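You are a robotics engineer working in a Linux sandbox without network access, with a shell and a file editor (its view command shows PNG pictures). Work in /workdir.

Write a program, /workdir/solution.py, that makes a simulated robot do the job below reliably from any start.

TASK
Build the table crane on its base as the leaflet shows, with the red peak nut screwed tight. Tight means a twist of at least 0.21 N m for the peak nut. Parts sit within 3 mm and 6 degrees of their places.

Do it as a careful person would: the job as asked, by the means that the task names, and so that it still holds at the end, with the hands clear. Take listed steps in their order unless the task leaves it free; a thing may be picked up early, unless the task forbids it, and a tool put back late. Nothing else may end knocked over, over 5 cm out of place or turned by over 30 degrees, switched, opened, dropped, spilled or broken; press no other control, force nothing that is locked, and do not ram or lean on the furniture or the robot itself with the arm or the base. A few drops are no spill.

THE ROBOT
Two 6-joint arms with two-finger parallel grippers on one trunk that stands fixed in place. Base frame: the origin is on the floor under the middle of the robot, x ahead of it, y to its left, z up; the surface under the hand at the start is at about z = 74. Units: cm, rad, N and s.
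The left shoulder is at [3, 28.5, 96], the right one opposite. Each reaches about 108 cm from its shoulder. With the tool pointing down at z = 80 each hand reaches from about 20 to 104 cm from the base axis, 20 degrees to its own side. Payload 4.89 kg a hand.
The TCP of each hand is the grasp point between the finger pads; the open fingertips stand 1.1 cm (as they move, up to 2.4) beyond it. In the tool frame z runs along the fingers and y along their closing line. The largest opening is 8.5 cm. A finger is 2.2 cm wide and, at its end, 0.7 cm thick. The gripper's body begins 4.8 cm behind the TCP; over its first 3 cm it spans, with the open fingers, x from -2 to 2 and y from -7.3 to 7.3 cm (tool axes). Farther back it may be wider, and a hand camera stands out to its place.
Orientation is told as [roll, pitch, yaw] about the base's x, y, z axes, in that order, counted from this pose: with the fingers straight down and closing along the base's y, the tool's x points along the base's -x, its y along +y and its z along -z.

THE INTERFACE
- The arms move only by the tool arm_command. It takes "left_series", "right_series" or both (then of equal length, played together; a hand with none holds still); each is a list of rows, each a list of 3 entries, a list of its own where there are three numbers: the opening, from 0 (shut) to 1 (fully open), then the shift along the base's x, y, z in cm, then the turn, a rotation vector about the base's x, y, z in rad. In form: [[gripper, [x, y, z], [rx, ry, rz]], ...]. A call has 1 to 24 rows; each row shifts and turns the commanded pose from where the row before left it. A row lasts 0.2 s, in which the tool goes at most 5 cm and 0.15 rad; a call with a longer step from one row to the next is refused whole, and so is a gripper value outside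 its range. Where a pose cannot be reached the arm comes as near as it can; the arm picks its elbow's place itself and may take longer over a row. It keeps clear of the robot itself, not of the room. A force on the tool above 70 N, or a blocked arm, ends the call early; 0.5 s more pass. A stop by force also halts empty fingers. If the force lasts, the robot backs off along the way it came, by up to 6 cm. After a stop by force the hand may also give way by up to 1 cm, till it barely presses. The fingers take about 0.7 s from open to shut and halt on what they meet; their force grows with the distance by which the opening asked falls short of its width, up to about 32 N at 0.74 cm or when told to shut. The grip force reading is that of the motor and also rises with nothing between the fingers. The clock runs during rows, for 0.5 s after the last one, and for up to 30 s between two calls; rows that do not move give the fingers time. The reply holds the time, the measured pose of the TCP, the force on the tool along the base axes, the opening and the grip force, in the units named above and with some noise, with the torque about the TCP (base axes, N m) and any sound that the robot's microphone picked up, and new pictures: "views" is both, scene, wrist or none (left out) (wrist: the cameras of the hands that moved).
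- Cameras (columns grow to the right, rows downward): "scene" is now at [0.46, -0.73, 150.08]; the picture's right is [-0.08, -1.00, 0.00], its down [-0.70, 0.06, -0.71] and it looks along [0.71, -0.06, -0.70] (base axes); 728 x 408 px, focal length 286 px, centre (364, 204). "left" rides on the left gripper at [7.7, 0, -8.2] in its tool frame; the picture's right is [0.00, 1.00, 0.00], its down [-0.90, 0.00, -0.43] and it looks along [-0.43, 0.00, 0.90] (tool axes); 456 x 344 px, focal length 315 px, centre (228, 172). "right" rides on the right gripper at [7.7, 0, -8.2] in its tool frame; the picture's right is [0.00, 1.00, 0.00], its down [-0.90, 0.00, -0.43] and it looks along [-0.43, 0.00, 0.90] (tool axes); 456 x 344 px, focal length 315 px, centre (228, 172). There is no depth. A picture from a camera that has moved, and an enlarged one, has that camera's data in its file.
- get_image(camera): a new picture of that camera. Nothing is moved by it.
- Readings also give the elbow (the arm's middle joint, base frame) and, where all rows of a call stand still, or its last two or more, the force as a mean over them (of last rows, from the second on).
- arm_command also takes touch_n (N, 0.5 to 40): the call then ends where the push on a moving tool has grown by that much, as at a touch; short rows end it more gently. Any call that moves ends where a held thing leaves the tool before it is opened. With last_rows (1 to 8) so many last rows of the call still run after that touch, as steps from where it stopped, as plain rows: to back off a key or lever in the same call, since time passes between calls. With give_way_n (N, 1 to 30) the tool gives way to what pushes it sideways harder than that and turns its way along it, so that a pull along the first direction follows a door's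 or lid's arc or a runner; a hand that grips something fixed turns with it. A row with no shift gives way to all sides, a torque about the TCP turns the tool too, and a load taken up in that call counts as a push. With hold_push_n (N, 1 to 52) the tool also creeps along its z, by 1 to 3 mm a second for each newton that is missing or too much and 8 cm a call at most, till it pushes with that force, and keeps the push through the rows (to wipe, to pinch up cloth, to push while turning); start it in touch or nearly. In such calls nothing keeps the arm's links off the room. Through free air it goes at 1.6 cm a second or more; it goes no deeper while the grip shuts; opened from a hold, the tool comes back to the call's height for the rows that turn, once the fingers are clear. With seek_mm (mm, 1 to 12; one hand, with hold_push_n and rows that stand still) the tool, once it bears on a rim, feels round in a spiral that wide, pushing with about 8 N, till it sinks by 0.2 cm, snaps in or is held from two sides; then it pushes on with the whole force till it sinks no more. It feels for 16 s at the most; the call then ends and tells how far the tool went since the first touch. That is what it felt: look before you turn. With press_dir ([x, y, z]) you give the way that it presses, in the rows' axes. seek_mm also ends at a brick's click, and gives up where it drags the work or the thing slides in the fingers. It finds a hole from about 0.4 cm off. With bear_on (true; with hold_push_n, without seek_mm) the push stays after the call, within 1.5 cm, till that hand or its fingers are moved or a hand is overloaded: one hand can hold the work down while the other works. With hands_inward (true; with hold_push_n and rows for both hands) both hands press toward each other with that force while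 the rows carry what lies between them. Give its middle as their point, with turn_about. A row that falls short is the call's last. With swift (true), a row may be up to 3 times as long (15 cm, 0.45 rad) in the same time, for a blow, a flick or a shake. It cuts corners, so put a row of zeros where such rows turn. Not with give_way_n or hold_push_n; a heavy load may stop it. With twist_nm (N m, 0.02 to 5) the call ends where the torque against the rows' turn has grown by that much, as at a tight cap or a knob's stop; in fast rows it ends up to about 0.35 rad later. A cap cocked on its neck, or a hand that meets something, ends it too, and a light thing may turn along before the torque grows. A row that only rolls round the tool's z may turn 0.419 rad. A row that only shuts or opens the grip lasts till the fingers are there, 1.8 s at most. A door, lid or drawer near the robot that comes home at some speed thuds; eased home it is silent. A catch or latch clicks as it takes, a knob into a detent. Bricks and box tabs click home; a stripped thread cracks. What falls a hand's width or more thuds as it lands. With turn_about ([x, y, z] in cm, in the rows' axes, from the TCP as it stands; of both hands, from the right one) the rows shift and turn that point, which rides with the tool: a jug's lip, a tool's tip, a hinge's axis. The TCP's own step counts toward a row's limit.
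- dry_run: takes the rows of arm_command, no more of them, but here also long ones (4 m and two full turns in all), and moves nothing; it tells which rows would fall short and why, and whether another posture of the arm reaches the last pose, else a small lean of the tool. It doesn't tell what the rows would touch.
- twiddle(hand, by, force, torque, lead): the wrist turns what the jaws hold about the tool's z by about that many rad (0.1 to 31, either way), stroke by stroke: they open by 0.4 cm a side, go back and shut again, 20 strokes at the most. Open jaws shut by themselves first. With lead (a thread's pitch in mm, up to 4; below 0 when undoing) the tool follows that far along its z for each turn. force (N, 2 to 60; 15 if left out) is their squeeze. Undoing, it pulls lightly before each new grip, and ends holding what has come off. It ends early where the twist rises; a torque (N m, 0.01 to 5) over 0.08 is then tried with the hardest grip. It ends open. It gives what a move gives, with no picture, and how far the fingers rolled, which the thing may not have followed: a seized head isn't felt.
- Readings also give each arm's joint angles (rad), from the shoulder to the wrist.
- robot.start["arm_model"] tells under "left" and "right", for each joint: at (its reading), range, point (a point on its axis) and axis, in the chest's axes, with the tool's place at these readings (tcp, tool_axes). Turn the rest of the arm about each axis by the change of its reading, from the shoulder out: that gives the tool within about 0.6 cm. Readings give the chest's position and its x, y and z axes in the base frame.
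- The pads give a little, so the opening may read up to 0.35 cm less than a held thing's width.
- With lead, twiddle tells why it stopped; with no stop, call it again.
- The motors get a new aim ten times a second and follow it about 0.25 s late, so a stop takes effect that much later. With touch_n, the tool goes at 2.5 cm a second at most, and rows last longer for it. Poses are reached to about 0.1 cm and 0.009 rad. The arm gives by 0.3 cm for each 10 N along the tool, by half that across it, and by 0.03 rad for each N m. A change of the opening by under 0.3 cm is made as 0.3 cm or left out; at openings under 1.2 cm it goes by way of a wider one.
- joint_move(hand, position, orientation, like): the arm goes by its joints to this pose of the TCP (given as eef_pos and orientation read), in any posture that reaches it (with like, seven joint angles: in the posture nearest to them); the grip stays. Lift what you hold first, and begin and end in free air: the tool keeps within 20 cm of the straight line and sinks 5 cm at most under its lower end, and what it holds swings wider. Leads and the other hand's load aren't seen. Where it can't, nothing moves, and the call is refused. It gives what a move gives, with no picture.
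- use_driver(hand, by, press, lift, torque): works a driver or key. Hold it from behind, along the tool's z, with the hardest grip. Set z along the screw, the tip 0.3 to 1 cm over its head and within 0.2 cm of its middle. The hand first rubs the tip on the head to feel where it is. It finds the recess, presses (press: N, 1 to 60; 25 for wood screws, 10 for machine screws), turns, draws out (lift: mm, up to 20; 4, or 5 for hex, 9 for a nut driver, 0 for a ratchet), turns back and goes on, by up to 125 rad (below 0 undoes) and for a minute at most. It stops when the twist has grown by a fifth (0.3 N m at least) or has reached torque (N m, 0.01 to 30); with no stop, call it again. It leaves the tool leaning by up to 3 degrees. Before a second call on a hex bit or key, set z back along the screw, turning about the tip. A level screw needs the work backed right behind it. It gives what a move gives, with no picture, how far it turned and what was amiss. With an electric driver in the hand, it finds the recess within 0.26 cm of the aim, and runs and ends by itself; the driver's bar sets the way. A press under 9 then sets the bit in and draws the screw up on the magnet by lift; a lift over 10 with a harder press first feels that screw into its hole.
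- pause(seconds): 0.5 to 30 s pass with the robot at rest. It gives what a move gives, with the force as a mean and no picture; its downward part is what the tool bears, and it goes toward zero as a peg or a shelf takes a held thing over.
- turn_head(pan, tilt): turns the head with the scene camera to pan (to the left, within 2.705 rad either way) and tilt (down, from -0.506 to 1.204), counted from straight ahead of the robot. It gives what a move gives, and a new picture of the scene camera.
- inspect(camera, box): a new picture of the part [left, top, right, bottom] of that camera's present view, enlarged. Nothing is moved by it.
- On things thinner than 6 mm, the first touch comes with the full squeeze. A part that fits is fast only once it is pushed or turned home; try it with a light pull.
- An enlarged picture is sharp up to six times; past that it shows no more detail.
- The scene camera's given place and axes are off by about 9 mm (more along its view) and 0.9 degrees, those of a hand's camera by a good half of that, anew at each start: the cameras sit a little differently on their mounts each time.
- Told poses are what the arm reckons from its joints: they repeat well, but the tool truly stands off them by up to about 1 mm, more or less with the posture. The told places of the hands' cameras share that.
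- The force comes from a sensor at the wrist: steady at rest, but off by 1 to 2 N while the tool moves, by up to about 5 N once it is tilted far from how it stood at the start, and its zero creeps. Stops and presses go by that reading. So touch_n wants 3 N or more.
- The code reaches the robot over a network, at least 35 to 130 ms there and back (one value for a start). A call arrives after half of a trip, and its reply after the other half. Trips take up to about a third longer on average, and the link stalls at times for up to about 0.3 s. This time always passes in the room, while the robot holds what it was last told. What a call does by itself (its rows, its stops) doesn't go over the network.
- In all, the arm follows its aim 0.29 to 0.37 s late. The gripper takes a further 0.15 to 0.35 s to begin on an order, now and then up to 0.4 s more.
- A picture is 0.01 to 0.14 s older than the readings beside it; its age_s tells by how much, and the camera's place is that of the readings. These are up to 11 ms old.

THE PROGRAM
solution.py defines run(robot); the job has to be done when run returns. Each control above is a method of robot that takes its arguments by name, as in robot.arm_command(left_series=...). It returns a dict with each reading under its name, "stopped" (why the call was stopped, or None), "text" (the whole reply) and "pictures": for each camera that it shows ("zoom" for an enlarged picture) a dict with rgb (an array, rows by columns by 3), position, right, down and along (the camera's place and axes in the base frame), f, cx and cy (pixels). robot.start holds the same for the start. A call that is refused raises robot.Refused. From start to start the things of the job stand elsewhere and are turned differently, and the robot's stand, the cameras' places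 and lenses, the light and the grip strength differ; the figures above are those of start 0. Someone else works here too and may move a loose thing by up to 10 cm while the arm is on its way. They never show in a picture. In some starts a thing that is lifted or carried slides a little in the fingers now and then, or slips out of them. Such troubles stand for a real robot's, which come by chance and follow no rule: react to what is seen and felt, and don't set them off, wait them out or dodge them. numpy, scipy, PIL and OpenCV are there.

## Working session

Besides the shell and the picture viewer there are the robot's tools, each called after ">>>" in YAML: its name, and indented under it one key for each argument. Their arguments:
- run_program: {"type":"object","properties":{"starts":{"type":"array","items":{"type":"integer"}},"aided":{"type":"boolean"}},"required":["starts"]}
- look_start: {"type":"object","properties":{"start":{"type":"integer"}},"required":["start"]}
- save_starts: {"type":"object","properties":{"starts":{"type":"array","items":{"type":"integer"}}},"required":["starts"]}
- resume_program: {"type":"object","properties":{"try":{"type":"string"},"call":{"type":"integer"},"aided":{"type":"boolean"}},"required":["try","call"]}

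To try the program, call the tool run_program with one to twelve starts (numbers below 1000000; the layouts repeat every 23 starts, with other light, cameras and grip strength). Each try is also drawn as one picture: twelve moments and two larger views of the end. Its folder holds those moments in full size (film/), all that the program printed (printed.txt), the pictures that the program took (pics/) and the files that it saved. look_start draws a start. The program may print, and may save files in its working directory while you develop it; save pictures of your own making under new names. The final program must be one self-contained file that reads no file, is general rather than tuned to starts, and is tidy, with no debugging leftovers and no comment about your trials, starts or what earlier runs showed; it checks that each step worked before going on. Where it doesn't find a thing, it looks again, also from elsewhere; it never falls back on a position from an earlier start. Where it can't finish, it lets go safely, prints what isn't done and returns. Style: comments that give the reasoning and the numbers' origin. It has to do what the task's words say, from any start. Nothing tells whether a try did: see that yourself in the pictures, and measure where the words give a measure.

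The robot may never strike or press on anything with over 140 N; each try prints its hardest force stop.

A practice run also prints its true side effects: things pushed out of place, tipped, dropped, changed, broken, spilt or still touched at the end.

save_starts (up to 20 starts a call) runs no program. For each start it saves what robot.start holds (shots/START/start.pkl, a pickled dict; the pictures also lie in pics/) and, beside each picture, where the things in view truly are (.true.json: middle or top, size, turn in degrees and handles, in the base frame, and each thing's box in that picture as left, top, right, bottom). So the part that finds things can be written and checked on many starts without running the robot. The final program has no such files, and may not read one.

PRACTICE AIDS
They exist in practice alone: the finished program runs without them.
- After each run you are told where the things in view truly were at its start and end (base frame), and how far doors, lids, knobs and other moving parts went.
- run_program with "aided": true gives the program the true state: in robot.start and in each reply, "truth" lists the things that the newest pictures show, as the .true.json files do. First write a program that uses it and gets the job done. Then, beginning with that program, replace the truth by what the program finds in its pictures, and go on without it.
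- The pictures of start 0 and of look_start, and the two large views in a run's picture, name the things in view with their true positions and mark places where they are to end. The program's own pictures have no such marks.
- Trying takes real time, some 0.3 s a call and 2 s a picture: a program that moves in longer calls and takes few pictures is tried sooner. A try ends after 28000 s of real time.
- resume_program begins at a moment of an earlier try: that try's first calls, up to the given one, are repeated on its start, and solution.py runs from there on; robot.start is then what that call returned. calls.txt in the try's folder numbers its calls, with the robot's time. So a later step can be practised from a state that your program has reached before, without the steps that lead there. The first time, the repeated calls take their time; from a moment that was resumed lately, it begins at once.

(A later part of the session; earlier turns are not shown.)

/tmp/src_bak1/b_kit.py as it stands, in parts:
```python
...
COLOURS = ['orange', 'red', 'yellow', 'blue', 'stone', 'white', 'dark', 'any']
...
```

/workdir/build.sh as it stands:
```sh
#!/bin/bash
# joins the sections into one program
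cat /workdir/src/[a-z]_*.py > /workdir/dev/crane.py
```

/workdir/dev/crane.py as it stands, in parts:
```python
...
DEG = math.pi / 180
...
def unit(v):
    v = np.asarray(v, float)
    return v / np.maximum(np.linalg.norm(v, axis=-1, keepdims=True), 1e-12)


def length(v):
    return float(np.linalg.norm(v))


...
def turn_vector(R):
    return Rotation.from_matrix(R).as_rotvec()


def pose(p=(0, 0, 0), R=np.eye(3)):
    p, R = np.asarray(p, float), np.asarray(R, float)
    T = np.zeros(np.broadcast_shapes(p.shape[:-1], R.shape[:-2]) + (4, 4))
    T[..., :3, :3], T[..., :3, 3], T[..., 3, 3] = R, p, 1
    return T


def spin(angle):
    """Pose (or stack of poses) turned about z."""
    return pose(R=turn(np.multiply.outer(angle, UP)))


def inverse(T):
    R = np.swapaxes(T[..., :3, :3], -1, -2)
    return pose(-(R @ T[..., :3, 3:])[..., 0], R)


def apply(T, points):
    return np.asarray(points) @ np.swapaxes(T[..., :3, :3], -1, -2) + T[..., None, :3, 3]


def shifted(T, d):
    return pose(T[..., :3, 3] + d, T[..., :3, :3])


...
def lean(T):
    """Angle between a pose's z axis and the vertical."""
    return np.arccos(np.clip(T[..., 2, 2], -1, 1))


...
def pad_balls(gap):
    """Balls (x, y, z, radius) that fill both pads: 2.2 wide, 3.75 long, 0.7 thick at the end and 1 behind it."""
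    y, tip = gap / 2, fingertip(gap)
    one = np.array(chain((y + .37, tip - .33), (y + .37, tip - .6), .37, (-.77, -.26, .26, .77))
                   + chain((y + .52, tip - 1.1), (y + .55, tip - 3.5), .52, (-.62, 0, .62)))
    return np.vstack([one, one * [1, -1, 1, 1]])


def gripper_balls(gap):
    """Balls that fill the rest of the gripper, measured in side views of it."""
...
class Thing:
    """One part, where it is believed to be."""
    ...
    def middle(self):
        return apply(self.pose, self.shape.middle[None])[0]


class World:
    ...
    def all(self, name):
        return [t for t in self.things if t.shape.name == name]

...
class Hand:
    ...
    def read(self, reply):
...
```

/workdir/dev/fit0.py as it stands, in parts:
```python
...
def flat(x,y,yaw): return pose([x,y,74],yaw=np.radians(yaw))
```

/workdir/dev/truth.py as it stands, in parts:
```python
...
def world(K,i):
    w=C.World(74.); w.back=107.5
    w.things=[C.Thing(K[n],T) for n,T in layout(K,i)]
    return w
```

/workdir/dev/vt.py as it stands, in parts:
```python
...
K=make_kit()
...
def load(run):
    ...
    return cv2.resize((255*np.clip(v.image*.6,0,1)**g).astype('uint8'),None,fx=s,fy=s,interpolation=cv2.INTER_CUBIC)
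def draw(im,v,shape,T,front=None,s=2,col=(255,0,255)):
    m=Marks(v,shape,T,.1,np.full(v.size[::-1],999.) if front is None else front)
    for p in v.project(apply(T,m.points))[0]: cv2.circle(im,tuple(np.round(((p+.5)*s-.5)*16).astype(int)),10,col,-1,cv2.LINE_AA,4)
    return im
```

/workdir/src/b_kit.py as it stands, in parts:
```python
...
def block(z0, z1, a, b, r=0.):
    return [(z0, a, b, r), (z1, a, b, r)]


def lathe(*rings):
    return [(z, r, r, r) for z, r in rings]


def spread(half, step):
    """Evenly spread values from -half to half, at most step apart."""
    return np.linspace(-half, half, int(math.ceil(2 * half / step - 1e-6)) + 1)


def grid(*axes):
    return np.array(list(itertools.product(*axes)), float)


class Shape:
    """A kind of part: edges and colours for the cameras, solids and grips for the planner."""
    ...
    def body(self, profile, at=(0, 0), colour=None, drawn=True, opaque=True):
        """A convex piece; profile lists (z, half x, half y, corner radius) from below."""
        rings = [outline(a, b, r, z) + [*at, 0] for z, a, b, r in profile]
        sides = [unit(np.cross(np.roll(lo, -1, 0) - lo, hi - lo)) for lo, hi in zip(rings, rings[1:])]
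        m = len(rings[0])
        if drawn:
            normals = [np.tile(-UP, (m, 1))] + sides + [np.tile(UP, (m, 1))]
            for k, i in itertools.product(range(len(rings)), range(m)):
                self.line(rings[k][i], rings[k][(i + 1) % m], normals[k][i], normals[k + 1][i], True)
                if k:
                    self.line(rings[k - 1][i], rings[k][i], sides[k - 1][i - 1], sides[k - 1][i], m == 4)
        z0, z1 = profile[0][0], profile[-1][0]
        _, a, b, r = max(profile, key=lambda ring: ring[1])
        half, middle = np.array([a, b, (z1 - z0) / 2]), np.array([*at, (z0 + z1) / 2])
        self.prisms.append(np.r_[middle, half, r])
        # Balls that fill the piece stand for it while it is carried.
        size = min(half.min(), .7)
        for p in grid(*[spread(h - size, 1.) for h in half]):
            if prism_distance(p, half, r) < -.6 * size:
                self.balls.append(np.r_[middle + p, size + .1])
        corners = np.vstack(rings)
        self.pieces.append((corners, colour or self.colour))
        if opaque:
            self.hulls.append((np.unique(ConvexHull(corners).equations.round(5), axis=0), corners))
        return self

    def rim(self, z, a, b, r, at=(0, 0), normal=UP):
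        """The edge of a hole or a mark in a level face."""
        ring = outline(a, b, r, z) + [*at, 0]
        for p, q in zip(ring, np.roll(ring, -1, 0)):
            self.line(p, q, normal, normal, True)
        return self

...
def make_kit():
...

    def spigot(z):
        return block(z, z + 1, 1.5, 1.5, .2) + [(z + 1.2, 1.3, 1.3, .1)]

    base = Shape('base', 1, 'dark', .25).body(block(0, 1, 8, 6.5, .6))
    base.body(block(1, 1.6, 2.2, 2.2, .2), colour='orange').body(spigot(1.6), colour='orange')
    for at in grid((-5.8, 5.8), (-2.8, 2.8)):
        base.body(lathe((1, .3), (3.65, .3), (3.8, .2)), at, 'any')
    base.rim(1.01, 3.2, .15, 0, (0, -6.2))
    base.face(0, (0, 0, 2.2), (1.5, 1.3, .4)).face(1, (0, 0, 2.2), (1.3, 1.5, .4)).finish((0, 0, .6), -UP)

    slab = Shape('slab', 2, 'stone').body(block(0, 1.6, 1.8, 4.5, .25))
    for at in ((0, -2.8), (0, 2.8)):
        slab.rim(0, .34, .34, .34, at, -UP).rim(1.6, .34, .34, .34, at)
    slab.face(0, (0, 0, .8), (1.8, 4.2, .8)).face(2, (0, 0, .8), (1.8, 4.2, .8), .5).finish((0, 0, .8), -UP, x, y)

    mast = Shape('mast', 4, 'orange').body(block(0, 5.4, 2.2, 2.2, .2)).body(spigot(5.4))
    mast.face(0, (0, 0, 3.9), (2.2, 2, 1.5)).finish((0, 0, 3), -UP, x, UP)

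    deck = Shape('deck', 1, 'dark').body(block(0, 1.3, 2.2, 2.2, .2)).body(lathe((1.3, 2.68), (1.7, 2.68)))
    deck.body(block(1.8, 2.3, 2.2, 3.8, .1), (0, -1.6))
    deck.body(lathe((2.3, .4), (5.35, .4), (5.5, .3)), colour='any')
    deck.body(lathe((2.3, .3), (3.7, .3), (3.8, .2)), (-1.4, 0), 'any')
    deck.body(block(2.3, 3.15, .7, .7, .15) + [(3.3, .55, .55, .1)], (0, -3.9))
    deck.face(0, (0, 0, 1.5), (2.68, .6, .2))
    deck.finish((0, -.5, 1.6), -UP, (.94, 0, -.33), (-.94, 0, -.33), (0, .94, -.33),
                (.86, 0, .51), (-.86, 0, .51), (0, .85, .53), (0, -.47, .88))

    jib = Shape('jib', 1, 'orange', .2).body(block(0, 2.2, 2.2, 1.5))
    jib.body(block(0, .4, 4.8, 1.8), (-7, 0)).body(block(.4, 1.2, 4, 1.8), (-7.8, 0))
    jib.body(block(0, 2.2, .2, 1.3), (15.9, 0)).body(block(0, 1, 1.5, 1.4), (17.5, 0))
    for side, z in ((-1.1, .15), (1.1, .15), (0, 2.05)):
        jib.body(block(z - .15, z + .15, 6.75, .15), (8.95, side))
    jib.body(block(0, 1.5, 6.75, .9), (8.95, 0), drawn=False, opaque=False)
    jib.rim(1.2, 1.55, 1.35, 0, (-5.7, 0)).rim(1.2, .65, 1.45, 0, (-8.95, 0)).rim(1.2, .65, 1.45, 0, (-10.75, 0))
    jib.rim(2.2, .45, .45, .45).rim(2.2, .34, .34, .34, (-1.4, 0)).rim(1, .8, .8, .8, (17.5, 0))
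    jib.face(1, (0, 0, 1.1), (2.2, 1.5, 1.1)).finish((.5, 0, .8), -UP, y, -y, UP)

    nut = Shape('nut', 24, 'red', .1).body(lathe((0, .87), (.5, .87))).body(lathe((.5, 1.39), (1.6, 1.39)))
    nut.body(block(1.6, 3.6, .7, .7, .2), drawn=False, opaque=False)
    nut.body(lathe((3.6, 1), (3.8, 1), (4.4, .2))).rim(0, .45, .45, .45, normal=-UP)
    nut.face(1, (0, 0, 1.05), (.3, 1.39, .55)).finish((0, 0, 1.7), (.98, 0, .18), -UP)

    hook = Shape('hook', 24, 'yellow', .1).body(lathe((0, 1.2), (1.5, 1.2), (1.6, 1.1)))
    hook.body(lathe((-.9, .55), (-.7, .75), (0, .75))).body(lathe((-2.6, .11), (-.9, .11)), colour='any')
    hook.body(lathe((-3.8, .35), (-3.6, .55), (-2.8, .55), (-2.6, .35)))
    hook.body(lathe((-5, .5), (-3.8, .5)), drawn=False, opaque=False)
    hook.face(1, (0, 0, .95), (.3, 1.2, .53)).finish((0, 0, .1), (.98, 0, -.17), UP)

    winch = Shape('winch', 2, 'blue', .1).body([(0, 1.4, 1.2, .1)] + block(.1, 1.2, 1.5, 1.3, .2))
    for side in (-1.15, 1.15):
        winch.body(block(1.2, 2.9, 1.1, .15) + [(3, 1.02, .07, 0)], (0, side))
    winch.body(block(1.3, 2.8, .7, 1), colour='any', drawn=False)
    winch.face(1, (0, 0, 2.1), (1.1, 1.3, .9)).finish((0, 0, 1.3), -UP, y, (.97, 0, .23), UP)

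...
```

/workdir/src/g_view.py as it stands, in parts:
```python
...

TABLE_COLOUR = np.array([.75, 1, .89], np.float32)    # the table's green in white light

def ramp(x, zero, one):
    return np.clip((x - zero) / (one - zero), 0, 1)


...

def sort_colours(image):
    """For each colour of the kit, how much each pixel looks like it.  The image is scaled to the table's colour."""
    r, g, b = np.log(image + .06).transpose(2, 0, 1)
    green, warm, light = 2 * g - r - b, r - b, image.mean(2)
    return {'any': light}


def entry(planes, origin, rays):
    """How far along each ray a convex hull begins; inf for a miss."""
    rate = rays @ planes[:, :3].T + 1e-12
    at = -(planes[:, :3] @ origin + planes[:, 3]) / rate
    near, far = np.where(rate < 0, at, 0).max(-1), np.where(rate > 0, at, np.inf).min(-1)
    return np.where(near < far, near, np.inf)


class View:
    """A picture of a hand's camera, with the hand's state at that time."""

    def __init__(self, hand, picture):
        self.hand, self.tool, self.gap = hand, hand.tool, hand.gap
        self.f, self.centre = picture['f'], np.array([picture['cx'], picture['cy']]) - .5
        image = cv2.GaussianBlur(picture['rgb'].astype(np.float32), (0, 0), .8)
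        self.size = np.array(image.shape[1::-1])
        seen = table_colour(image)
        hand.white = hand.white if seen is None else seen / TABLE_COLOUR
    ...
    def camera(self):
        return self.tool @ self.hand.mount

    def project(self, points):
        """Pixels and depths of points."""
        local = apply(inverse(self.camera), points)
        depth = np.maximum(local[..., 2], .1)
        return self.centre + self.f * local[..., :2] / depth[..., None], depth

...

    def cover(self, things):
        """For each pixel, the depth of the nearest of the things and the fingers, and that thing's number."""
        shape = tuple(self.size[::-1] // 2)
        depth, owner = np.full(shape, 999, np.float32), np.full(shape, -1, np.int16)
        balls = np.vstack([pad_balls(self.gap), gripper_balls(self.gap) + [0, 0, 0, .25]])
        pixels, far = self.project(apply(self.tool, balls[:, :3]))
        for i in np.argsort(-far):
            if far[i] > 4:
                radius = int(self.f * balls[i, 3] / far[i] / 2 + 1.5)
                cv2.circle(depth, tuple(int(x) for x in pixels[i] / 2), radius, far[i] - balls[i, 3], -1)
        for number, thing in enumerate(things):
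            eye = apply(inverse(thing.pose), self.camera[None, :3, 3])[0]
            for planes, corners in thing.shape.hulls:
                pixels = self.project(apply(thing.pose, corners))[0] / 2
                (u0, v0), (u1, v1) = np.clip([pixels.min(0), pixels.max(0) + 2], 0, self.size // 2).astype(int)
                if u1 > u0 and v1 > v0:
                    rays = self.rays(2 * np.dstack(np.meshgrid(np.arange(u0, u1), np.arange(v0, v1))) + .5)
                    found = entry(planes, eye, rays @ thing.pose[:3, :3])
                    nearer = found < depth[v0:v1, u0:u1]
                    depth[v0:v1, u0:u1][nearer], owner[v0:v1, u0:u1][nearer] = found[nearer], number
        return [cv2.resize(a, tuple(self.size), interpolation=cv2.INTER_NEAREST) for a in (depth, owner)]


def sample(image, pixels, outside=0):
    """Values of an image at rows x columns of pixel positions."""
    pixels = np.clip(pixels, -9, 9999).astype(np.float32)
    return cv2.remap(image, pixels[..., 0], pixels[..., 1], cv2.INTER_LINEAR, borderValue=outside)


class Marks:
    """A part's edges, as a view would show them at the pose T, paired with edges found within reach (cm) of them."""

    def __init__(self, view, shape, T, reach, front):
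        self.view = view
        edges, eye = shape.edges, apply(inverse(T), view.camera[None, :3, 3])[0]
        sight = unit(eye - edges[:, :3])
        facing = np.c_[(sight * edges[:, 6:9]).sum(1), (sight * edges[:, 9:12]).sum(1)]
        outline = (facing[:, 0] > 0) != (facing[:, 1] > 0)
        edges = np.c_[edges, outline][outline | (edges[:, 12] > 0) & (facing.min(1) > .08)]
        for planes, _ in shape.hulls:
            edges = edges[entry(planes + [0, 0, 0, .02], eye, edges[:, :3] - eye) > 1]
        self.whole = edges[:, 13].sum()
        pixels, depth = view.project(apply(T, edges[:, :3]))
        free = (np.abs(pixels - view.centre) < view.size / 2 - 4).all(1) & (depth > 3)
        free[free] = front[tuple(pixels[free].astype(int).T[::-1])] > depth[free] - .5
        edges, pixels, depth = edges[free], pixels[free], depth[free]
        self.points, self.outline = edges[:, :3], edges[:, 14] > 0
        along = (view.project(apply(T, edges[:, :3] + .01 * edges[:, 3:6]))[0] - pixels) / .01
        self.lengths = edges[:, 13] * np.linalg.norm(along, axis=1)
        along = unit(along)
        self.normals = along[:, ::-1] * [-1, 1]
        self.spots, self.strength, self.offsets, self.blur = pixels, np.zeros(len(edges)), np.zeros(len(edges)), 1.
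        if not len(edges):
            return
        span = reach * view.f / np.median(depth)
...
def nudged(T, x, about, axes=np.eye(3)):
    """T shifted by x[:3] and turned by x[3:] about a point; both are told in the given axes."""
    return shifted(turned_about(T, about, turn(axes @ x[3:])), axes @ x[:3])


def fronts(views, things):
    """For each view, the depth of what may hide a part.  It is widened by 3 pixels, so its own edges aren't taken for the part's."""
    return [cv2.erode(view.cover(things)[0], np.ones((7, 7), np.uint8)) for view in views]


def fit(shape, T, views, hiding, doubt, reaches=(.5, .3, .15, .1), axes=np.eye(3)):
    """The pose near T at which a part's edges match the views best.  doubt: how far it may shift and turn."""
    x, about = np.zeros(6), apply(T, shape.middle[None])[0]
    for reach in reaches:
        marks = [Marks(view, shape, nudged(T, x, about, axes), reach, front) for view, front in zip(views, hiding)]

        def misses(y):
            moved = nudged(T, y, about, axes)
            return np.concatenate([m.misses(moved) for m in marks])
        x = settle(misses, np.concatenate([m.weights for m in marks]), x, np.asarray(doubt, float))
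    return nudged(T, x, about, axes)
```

View /workdir/pics/o.png

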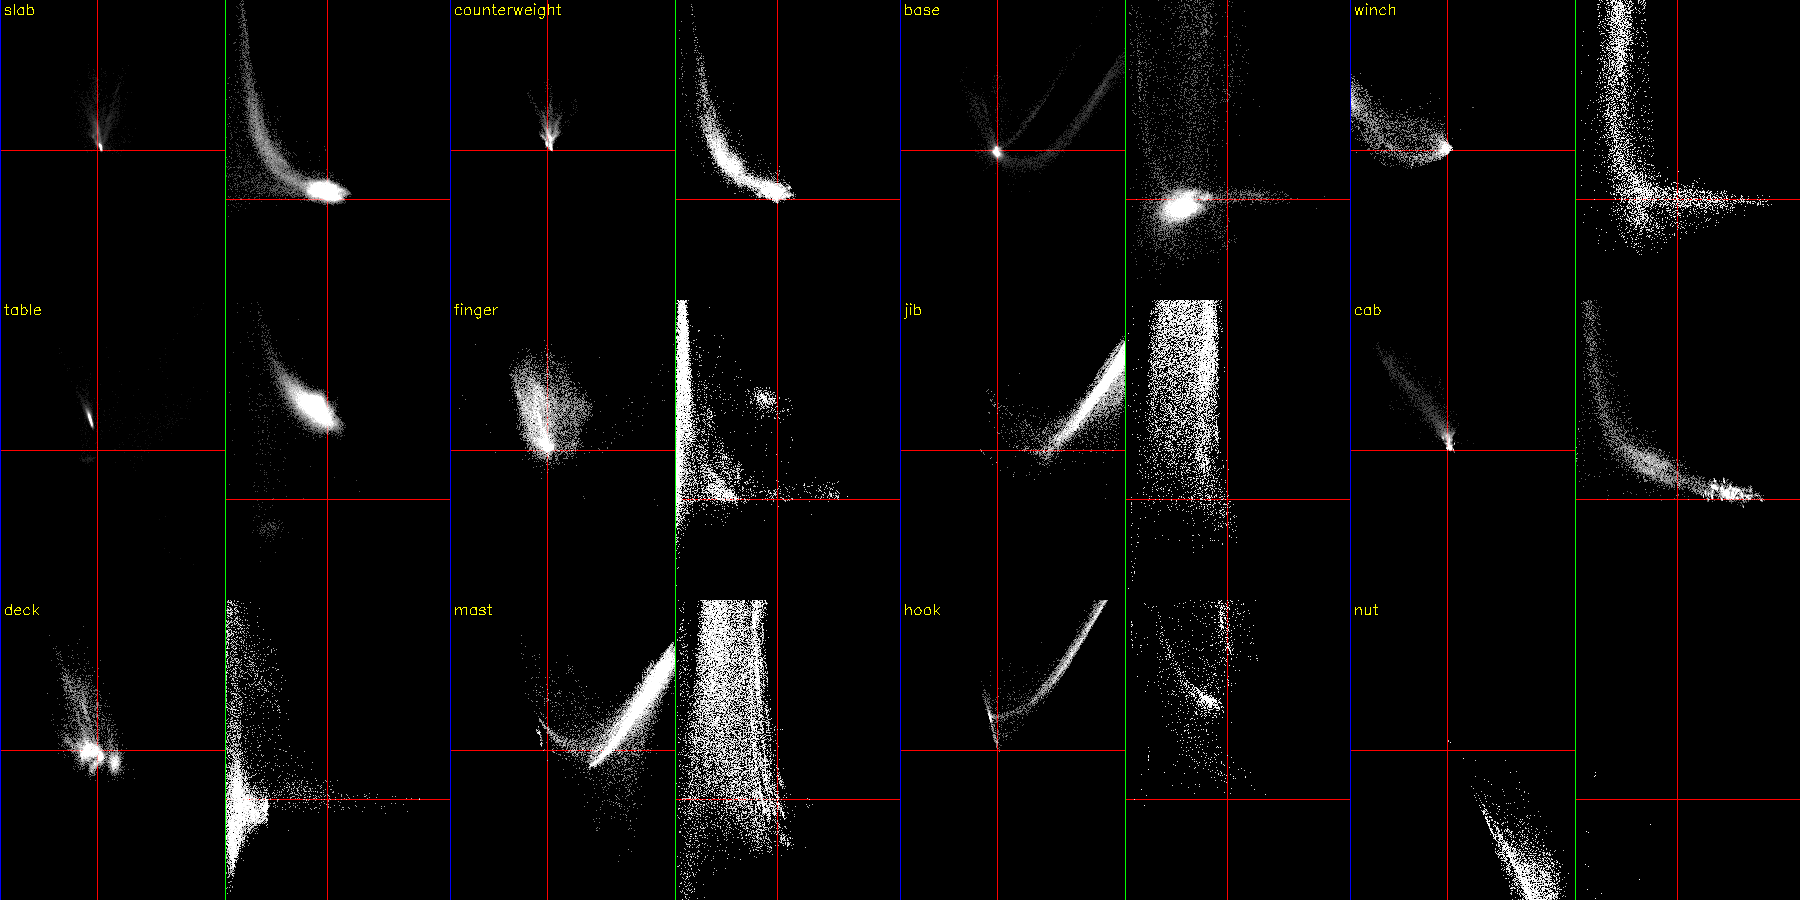

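```bash
cd /workdir && python - <<'E'
s=open('src/g_view.py').read()
a=s.index("def sort_colours"); b=s.index("def entry(")
s=s[:a]+'''def sort_colours(image):
    """For each of COLOURS, how much each pixel looks like it.  The image is scaled to the table's colour.

    The limits lie midway between the colours that the parts show in sun and shade.
    """
    red, green, blue = image.transpose(2, 0, 1)
    light, tint = image.mean(2), 2 * green - red - blue
    r, g, b = np.log(image + .06).transpose(2, 0, 1)
    # The table's tint is 0.36; grey sides pick up a third of that from it.
    grey = ramp(tint, .23, .15) * ramp(np.abs(r - b), .6, .35)
    window = ramp(b - r, .3, .5) * ramp(light, .4, .3) * ramp(b - g, .3, .15)
    return {'table': ramp(tint, .17, .25) * ramp(np.abs(r - b + .17), .35, .25),
            'orange': ramp(r - b, .4, .9) * ramp(r - g, .25, .45) * ramp(r - g, 1.15, .9),
            'red': ramp(r - g, .5, .9) * ramp(g - b, .55, .3),
            'yellow': ramp(g - b, .45, .9) * ramp(r - g, .5, .35),
            'blue': ramp(b - g, .15, .35) * ramp(b - r, .4, .8),
            'stone': grey * ramp(light, .12, .25) * ramp(light, 1.45, 1.25),
            'white': np.maximum(grey * (.8 * ramp(light, .25, .45) + .2 * ramp(light, 1.05, 1.2)), .8 * window),
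            'paper': grey * ramp(light, .9, 1.1),
            'dark': grey * ramp(light, .1, .2) * ramp(light, .95, .75),
            'black': ramp(light, .45, .3) * ramp(np.abs(r - b), 1, .7)}


'''+s[b:]
s=s.replace("TABLE_COLOUR =","COLOURS = ['table', 'orange', 'red', 'yellow', 'blue', 'stone', 'white', 'paper', 'dark', 'black']\nTABLE_COLOUR =")
a=s.index("    def cover("); b=s.index("def sample(")
s=s[:a]+'''
class Sight:
    """What a view has to offer past the fingers and the things that are known already."""

    def __init__(self, view, things):
        self.view = view
        # Drawn at half size: the depth of the nearest known surface, and the number of its colour.
        half = view.size // 2
        depth, paint = np.full(half[::-1], 999, np.float32), np.zeros(half[::-1], np.uint8)
        balls = np.vstack([pad_balls(view.gap), gripper_balls(view.gap) + [0, 0, 0, .25]])
        pixels, far = view.project(apply(view.tool, balls[:, :3]))
        for i in np.argsort(-far):
            if far[i] > 4:
                radius = int(view.f * balls[i, 3] / far[i] / 2 + 1)
                cv2.circle(depth, tuple(int(x) for x in pixels[i] / 2), radius, far[i] - balls[i, 3], -1)
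        for thing in things:
            eye = apply(inverse(thing.pose), view.camera[None, :3, 3])[0]
            for planes, corners, colour in thing.shape.hulls:
                pixels = view.project(apply(thing.pose, corners))[0] / 2
                (u0, v0), (u1, v1) = np.clip([pixels.min(0), pixels.max(0) + 2], 0, half).astype(int)
                if u1 > u0 and v1 > v0:
                    rays = view.rays(2 * np.dstack(np.meshgrid(np.arange(u0, u1), np.arange(v0, v1))) + .5)
                    found = entry(planes, eye, rays @ thing.pose[:3, :3])
                    nearer = found < depth[v0:v1, u0:u1]
                    depth[v0:v1, u0:u1][nearer] = found[nearer]
                    paint[v0:v1, u0:u1][nearer] = COLOURS.index(colour) if colour in COLOURS else 0
        # Widened by 3 pixels, so that a known thing's own rim isn't taken for something else.
        depth, paint = (cv2.resize(a, tuple(view.size), interpolation=cv2.INTER_NEAREST) for a in (depth, paint))
        self.front = cv2.erode(depth, np.ones((7, 7), np.uint8))
        self.paint = np.where(paint > 0, paint, cv2.dilate(paint, np.ones((7, 7), np.uint8)))
        self.maps = {}

    def evidence(self, colour, pixels, depth):
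        """How much the pixels look like a new thing of this colour, and whether it could be seen there at that depth."""
        if colour not in self.maps:
            colours, own = self.view.colours, COLOURS.index(colour)
            explained = np.choose(self.paint, [np.float32(0)] + [colours[c] for c in COLOURS[1:]])
            self.maps[colour] = colours[colour] * (1 - explained), np.where((self.paint == own) & (own > 0), 0, self.front)
        likeness, front = self.maps[colour]
        return sample(likeness, pixels), sample(front, pixels, cv2.INTER_NEAREST) > depth


'''+s[b:]
s=s.replace("def sample(image, pixels, outside=0):","def sample(image, pixels, how=cv2.INTER_LINEAR):").replace("pixel positions.","pixel positions; 0 outside it.").replace("cv2.INTER_LINEAR, borderValue=outside)","how)")
s=s.replace("def __init__(self, view, shape, T, reach, front):\n        self.view = view","def __init__(self, sight, shape, T, reach):\n        self.view = view = sight.view")
s=s.replace("""        sight = unit(eye - edges[:, :3])
        facing = np.c_[(sight * edges[:, 6:9]).sum(1), (sight * edges[:, 9:12]).sum(1)]""","""        to_eye = unit(eye - edges[:, :3])
        facing = np.c_[(to_eye * edges[:, 6:9]).sum(1), (to_eye * edges[:, 9:12]).sum(1)]""")
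s=s.replace("for planes, _ in shape.hulls","for planes, _, _ in shape.hulls").replace("free[free] = front[","free[free] = sight.front[")
a=s.index("def fronts("); b=s.index("def fit(")
s=s[:a]+s[b:]
s=s.replace("def fit(shape, T, views, hiding, doubt,","def fit(shape, T, sights, doubt,").replace("[Marks(view, shape, nudged(T, x, about, axes), reach, front) for view, front in zip(views, hiding)]","[Marks(sight, shape, nudged(T, x, about, axes), reach) for sight in sights]")
open('src/g_view.py','w').write(s)
s=open('src/b_kit.py').read()
s=s.replace("axis=0), corners))","axis=0), corners, colour or self.colour))")
s=s.replace("base.rim(1.01, 3.2, .15, 0, (0, -6.2))","base.body(block(1, 1.01, 3.2, .15), (0, -6.2), 'yellow')")
s=s.replace("deck = Shape('deck', 1, 'dark')","deck = Shape('deck', 1, 'black')")
s=s.replace("jib.body(block(0, 1.5, 6.75, .9), (8.95, 0), drawn=False, opaque=False)","jib.body(block(0, 1.5, 6.75, .9), (8.95, 0), 'any', drawn=False, opaque=False)")
s=s.replace("hook.body(lathe((-5, .5), (-3.8, .5)), drawn=False, opaque=False)","hook.body(lathe((-5, .5), (-3.8, .5)), colour='any', drawn=False, opaque=False)")
s=s.replace("        size = min(half.min(), .7)\n","        size = np.clip(half.min(), .1, .7)\n").replace("spread(h - size, 1.) for h in half","spread(max(h - size, 0), 1.) for h in half")
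open('src/b_kit.py','w').write(s)
E
cat > src/h_search.py <<'E'
# ---------------------------------------------------------------- searching

RESTING = np.array([1, 1, .05, .02, .02, .3])    # how far a part on a known floor may shift and turn in a fit
LEANING = np.array([1, 1, 1, .3, .3, .3])
GOOD = .5    # a true pose scores 0.65 to 0.95, a false one under 0.4
# The table as far as the arms reach, in cells of 0.5 cm.
CELLS = np.dstack(np.meshgrid(np.arange(35, 125, .5), np.arange(-80, 80, .5), indexing='ij'))


def at_height(cells, z):
    return np.dstack([cells, np.full(cells.shape[:2], z)])


def stencils(shape, outlines, size, band):
    """For each colour of a part: where a picture should show it, and a band round that where it shouldn't."""
    colours = list(dict.fromkeys(['any'] + [colour for _, colour in shape.pieces]))
    label = np.zeros(size[::-1], np.uint8)
    for (_, colour), pixels in zip(shape.pieces, outlines):
        hull = cv2.convexHull((16 * pixels).astype(np.int32))
        cv2.fillConvexPoly(label, hull, colours.index(colour) + 1, shift=4)
    for number, colour in enumerate(colours[1:], 2):
        inside = label == number
        near = cv2.dilate(inside.view(np.uint8), np.ones((2 * band + 1,) * 2, np.uint8)) > 0
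        yield colour, inside, near & ~inside & (label != 1)


def judge(shape, T, sights):
    """How well the views bear out a part at T (0 to 1), and how many whole views of it that rests on."""
    sums, edges, seen = {}, np.zeros(2), 0.
    for sight in sights:
        view = sight.view
        marks = Marks(sight, shape, T, .1)
        share = marks.shown
        if share < .1:
            continue
        seen += share
        edges += marks.lengths @ (marks.strength * ramp(np.abs(marks.offsets), 2, 1)), marks.lengths.sum()
        outlines = [view.project(apply(T, corners))[0] for corners, _ in shape.pieces]
        depth = view.project(apply(T, shape.middle[None]))[1][0]
        band = max(2, round(.35 * view.f / depth))
        low, high = np.clip([np.vstack(outlines).min(0) - band, np.vstack(outlines).max(0) + band + 2], 0, view.size).astype(int)
        pixels = np.dstack(np.meshgrid(np.arange(low[0], high[0]), np.arange(low[1], high[1])))
        for colour, *areas in stencils(shape, [o - low for o in outlines], high - low, band):
            likeness, shown = sight.evidence(colour, pixels, depth - .5)
            sums[colour] = sums.get(colour, 0) + np.array([[likeness[a & shown].sum(), (a & shown).sum()] for a in areas])
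    if not seen:
        return 0., 0.
    contrasts = [np.subtract(*(s[:, 0] / (s[:, 1] + 1))) for s in sums.values() if s[0, 1] > 15]
    return math.sqrt(max(np.mean(contrasts or [0]), 0) * edges[0] / (edges[1] + 1)), seen


def vote(sights, colour, z):
    """For each cell at height z: its mean likeness to a colour over the views that show it."""
    total, count = 0, 0
    for sight in sights:
        likeness, shown = sight.evidence(colour, *sight.view.project(at_height(CELLS, z)))
        total, count = total + likeness * shown, count + shown
    return (total / np.maximum(count, 1)).astype(np.float32)


def table_top(sights, z):
    """The cells that the views show to be on the table: those within the outline of its green."""
    green = cv2.erode((vote(sights, 'table', z) > .6).view(np.uint8), np.ones((5, 5), np.uint8))
    top = np.zeros_like(green)
    if green.any():
        cv2.fillConvexPoly(top, cv2.convexHull(cv2.findNonZero(green)), 1)
    return top > 0


def patches(shape, sights, floor, area):
    """Middles of the patches of a part's colour that no known thing explains, the strongest first."""
    width = min(.25 * shape.radius, 1.5)
    votes = cv2.GaussianBlur(vote(sights, shape.colour, floor + 1.2) * area, (0, 0), width / .5)
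    while votes.max() > .3:
        peak = CELLS[np.unravel_index(votes.argmax(), votes.shape)]
        near = np.linalg.norm(CELLS - peak, axis=2) < shape.radius
        # The mean of the joined cells is nearer to the part's middle than the peak is.
        labels = cv2.connectedComponents(((votes > .4 * votes.max()) & near).view(np.uint8))[1]
        joined = labels == labels.flat[votes.argmax()]
        yield CELLS[joined].mean(0)
        votes[joined | (np.linalg.norm(CELLS - peak, axis=2) < 3 * width)] = 0


def rough_poses(shape, sights, spot, floor, rests, count):
    """Tries a part at every yaw and place round a spot, against views redrawn as seen from above.  Gives the best poses."""
    scale, z = np.clip(22 / shape.radius, 3, 8), floor + 1.2
    span = 2 * math.pi / len(shape.alike) if len(rests) == 1 and lean(rests[0]) < .1 else 2 * math.pi
    yaws = np.linspace(0, span, math.ceil(span / min(.7 / shape.radius, .2)), endpoint=False)
    poses = spin(yaws) @ np.array(rests)[:, None]
    poses[..., :3, 3] += np.r_[spot, floor] - apply(poses, shape.middle[None])[..., 0, :] * [1, 1, 0]
    poses = poses.reshape(-1, 4, 4)
    play = int(max(.6 * shape.radius, 1.5) * scale)
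    scores = np.zeros((len(poses), 2 * play + 1, 2 * play + 1), np.float32)
    for sight in sights:
        eye = sight.view.camera[:3, 3]
        outlines = []
        for corners, _ in shape.pieces:
            rays = apply(poses, corners) - eye
            outlines.append((eye[:2] + rays[..., :2] * (z - eye[2]) / rays[..., 2:] - spot) * scale)
        half = int(max(np.abs(o).max() for o in outlines)) + 4
        steps = np.arange(-half - play, half + play + 1) / scale
        pixels, depth = sight.view.project(at_height(spot + np.dstack(np.meshgrid(steps, steps)), z))
        windows = {}
        for k in range(len(poses)):
            for colour, inside, band in stencils(shape, [o[k] + half for o in outlines], (2 * half + 1,) * 2, 3):
                if colour not in windows:
                    likeness, shown = sight.evidence(colour, pixels, depth)
                    windows[colour] = (likeness - .5) * shown
                weights = inside / (inside.sum() + 20) - band / (band.sum() + 20)
                scores[k] += cv2.matchTemplate(windows[colour], weights.astype(np.float32), cv2.TM_CCORR)
    best = scores.max((1, 2)).reshape(len(rests), -1)
    peaks = np.flatnonzero((best >= np.roll(best, 1, 1)) & (best >= np.roll(best, -1, 1)) & (best > max(.7 * best.max(), 0)))
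    found = []
    for k in peaks[np.argsort(-best.flat[peaks])]:
        row, column = np.unravel_index(scores[k].argmax(), scores[k].shape)
        T = shifted(poses[k], np.array([column - play, row - play, 0]) / scale)
        if len(found) < count and all(unlike(shape, T, other) > .25 for other in found):
            found.append(T)
    return found


def unlike(shape, A, B):
    """The angle between two poses of a part, apart from turns that leave it the same."""
    return np.linalg.norm(turn_vector(B[:3, :3].T @ A[:3, :3] @ shape.alike[:, :3, :3]), axis=1).min()


def best_sights(sights, point, count=3):
    """The views that show a point freely, steeply and from near."""
    merits = []
    for sight in sights:
        pixels, depth = sight.view.project(point + grid((-2, 0, 2), (-2, 0, 2), (0,))[None])
        steep = unit(sight.view.camera[:3, 3] - point)[2]
        shown = (sample(sight.front, pixels, cv2.INTER_NEAREST) > depth - 1).mean()
        merits.append(shown ** 2 * steep / math.sqrt(depth.mean()) * (steep > .45) * (shown > .3) * (depth.min() > 9))
    return [sights[i] for i in np.argsort(merits)[::-1][:count] if merits[i] > 0]


def search(shape, sights, floor, area, rests, doubt=RESTING, count=4):
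    """For each patch of a part's colour within an area: the best pose for the part there and its score."""
    for spot in itertools.islice(patches(shape, sights, floor, area), 10):
        chosen = best_sights(sights, np.r_[spot, floor + 1.2])
        poses = [fit(shape, T, chosen, doubt) for T in rough_poses(shape, chosen, spot, floor, rests, count)] if chosen else []
        verdicts = [judge(shape, T, chosen) for T in poses]
        if poses:
            k = np.argmax([score * min(seen / .5, 1) for score, seen in verdicts])
            yield verdicts[k][0] * min(verdicts[k][1] / .5, 1), poses[k]


def find_leaflet(sights, z):
    """The leaflet, as a plate that leans back from its foot; None if no view shows it."""
    paper = cv2.morphologyEx((vote(sights, 'paper', z) > .5).view(np.uint8), cv2.MORPH_CLOSE, np.ones((3, 3), np.uint8))
    starts = CELLS[1:][(paper[1:] > paper[:-1])]
    feet = []
    # The foot is the nearest straight edge of white that is over twice as long as any grey part.
    for angle in np.arange(-30, 31) * DEG:
        depth = starts @ [math.cos(angle), math.sin(angle)]
        for d in np.unique(depth.round(0)):
            on = np.abs(depth - d) < .75
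            if on.sum() * .5 > 22:
                feet.append((starts[on, 0].mean() // 4 - on.sum() / 1e3, angle, starts[on]))
    if not feet:
        return None
    _, angle, points = min(feet, key=lambda foot: foot[0])
    return angle, points
E
python - <<'E'
s=open('/workdir/src/g_view.py').read()
s=s.replace("        self.whole = edges[:, 13].sum()\n","")
s=s.replace("        edges, pixels, depth = edges[free], pixels[free], depth[free]\n","        self.shown = edges[free, 13].sum() / (edges[:, 13].sum() + 1e-9)\n        edges, pixels, depth = edges[free], pixels[free], depth[free]\n")
open('/workdir/src/g_view.py','w').write(s)
s=open('/workdir/dev/vt.py').read()
s=s.replace("def draw(im,v,shape,T,front=None,s=2,col=(255,0,255)):\n    m=Marks(v,shape,T,.1,np.full(v.size[::-1],999.) if front is None else front)","def draw(im,v,shape,T,sight=None,s=2,col=(255,0,255)):\n    m=Marks(sight or Sight(v,[]),shape,T,.1)")
open('/workdir/dev/vt.py','w').write(s)
E
./build.sh; cat > dev/t5.py <<'E'
from vt import *
M=pickle.load(open('/workdir/dev/mounts.pkl','rb'))
COUNT=dict(base=1,mast=3,jib=1,deck=1,stand=1,slab=4,cab=1,winch=1,nut=1,hook=1,counterweight=2)
for s in map(int,sys.argv[1:]):
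    H,V=load('011_start%d'%s); w=truth.world(K,s)
    for side,h in H.items(): h.mount=M[s,side]
    known=[]; S=[Sight(v,known) for v in V]; top=table_top(S,74)
    L=find_leaflet(S,74); print('== start',s,'leaflet',L and (round(L[0]/DEG),L[1].mean(0),np.sort(L[1][:,1])[[0,2,-3,-1]],len(L[1])))
    area=top&(CELLS@[np.cos(L[0]),np.sin(L[0])]<L[1].mean(0)@[np.cos(L[0]),np.sin(L[0])]+3*0) if L else top
    for n,c in COUNT.items():
        t0=time.time(); sh=K[n]; R=sorted(search(sh,S,74,area,sh.rests[:1]),key=lambda r:-r[0]); o=[]; k=0
        for sc,T in R:
            mid=apply(T,sh.middle[None])[0]; tr=min(w.all(n),key=lambda t:length(t.middle-mid)) if w.all(n) else None
            if any(length(t.middle-mid)<1 for t in known): continue
            e=length(tr.middle-mid) if tr else 0
            o.append('%.2f(%.2f,%.0f)'%(sc,e,unlike(sh,T,tr.pose)/DEG if tr else 0) if e<1 else '[%.2f]'%sc)
            if k<c and sc>GOOD: known.append(Thing(sh,T)); k+=1
        S=[Sight(v,known) for v in V]
        print('%-8s'%n[:8],*o,'MISSING' if k<c else '','%.1fs'%(time.time()-t0))
E
python dev/t5.py 2 18
```

```text
== start 2 leaflet (2, array([ 99.606, -13.   ]), array([-34., -33.,   7.,   8.]), 85)
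base     0.84(0.14,0) [0.17] [0.13] [0.08]  5.5s
mast     0.87(0.08,1) 0.86(0.12,1) 0.85(0.11,0) [0.41] [0.29] [0.28] [0.25] [0.24] [0.23] [0.22]  0.7s
jib      0.87(0.09,1) [0.63] [0.58]  2.9s
deck     0.65(0.21,1) [0.59] [0.31]  1.0s
stand    0.81(0.00,0) 0.30(0.00,0) 0.17(0.00,0) 0.16(0.00,0) 0.16(0.00,0) 0.16(0.00,0) 0.13(0.00,0)  0.5s
slab     0.96(0.04,0) 0.96(0.04,1) 0.95(0.02,1) 0.87(0.06,1) [0.67] [0.63] [0.56] [0.30]  0.7s
cab      0.84(0.10,1) [0.37] [0.37] [0.33] [0.31] [0.28] [0.26] [0.25] [0.23] [0.18]  1.1s
winch    0.79(0.08,0)  0.3s
nut      0.78(0.14,1)  0.3s
hook     0.86(0.12,6)  0.4s
counterw 0.90(0.09,0) [0.52] [0.49] [0.42] [0.36] [0.24] [0.24] [0.19] [0.15]  0.9s
== start 18 leaflet (-1, array([104.494, -16.75 ]), array([-38.5, -37.5,   4. ,   5. ]), 88)
base     0.77(0.05,1) [0.25] [0.14] [0.10] [0.10] [0.07]  7.7s
mast     0.87(0.07,1) 0.86(0.09,1) 0.84(0.13,1) [0.30] [0.27] [0.27] [0.26] [0.24] [0.23] [0.20]  0.8s
jib      0.86(0.10,0) [0.59] [0.57]  4.0s
deck     0.79(0.16,1) [0.28] [0.19] [0.01]  1.1s
stand    0.89(0.00,0) 0.41(0.00,0) 0.33(0.00,0) 0.16(0.00,0) 0.14(0.00,0) 0.12(0.00,0) 0.01(0.00,0) 0.00(0.00,0)  0.6s
slab     0.95(0.13,1) 0.94(0.14,1) 0.91(0.09,1) 0.90(0.04,1) [0.62] [0.59] [0.44] [0.42] [0.42] [0.38]  0.9s
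cab      0.82(0.10,2) [0.42] [0.41] [0.39] [0.37] [0.34] [0.33] [0.30] [0.28] [0.25]  1.2s
winch    0.74(0.18,1)  0.5s
nut      0.75(0.13,1)  0.3s
hook     0.84(0.10,4)  0.4s
counterw 0.84(0.14,1) 0.81(0.11,1) [0.47] [0.38] [0.37] [0.35] [0.34] [0.30] [0.28] [0.21]  1.0s
```

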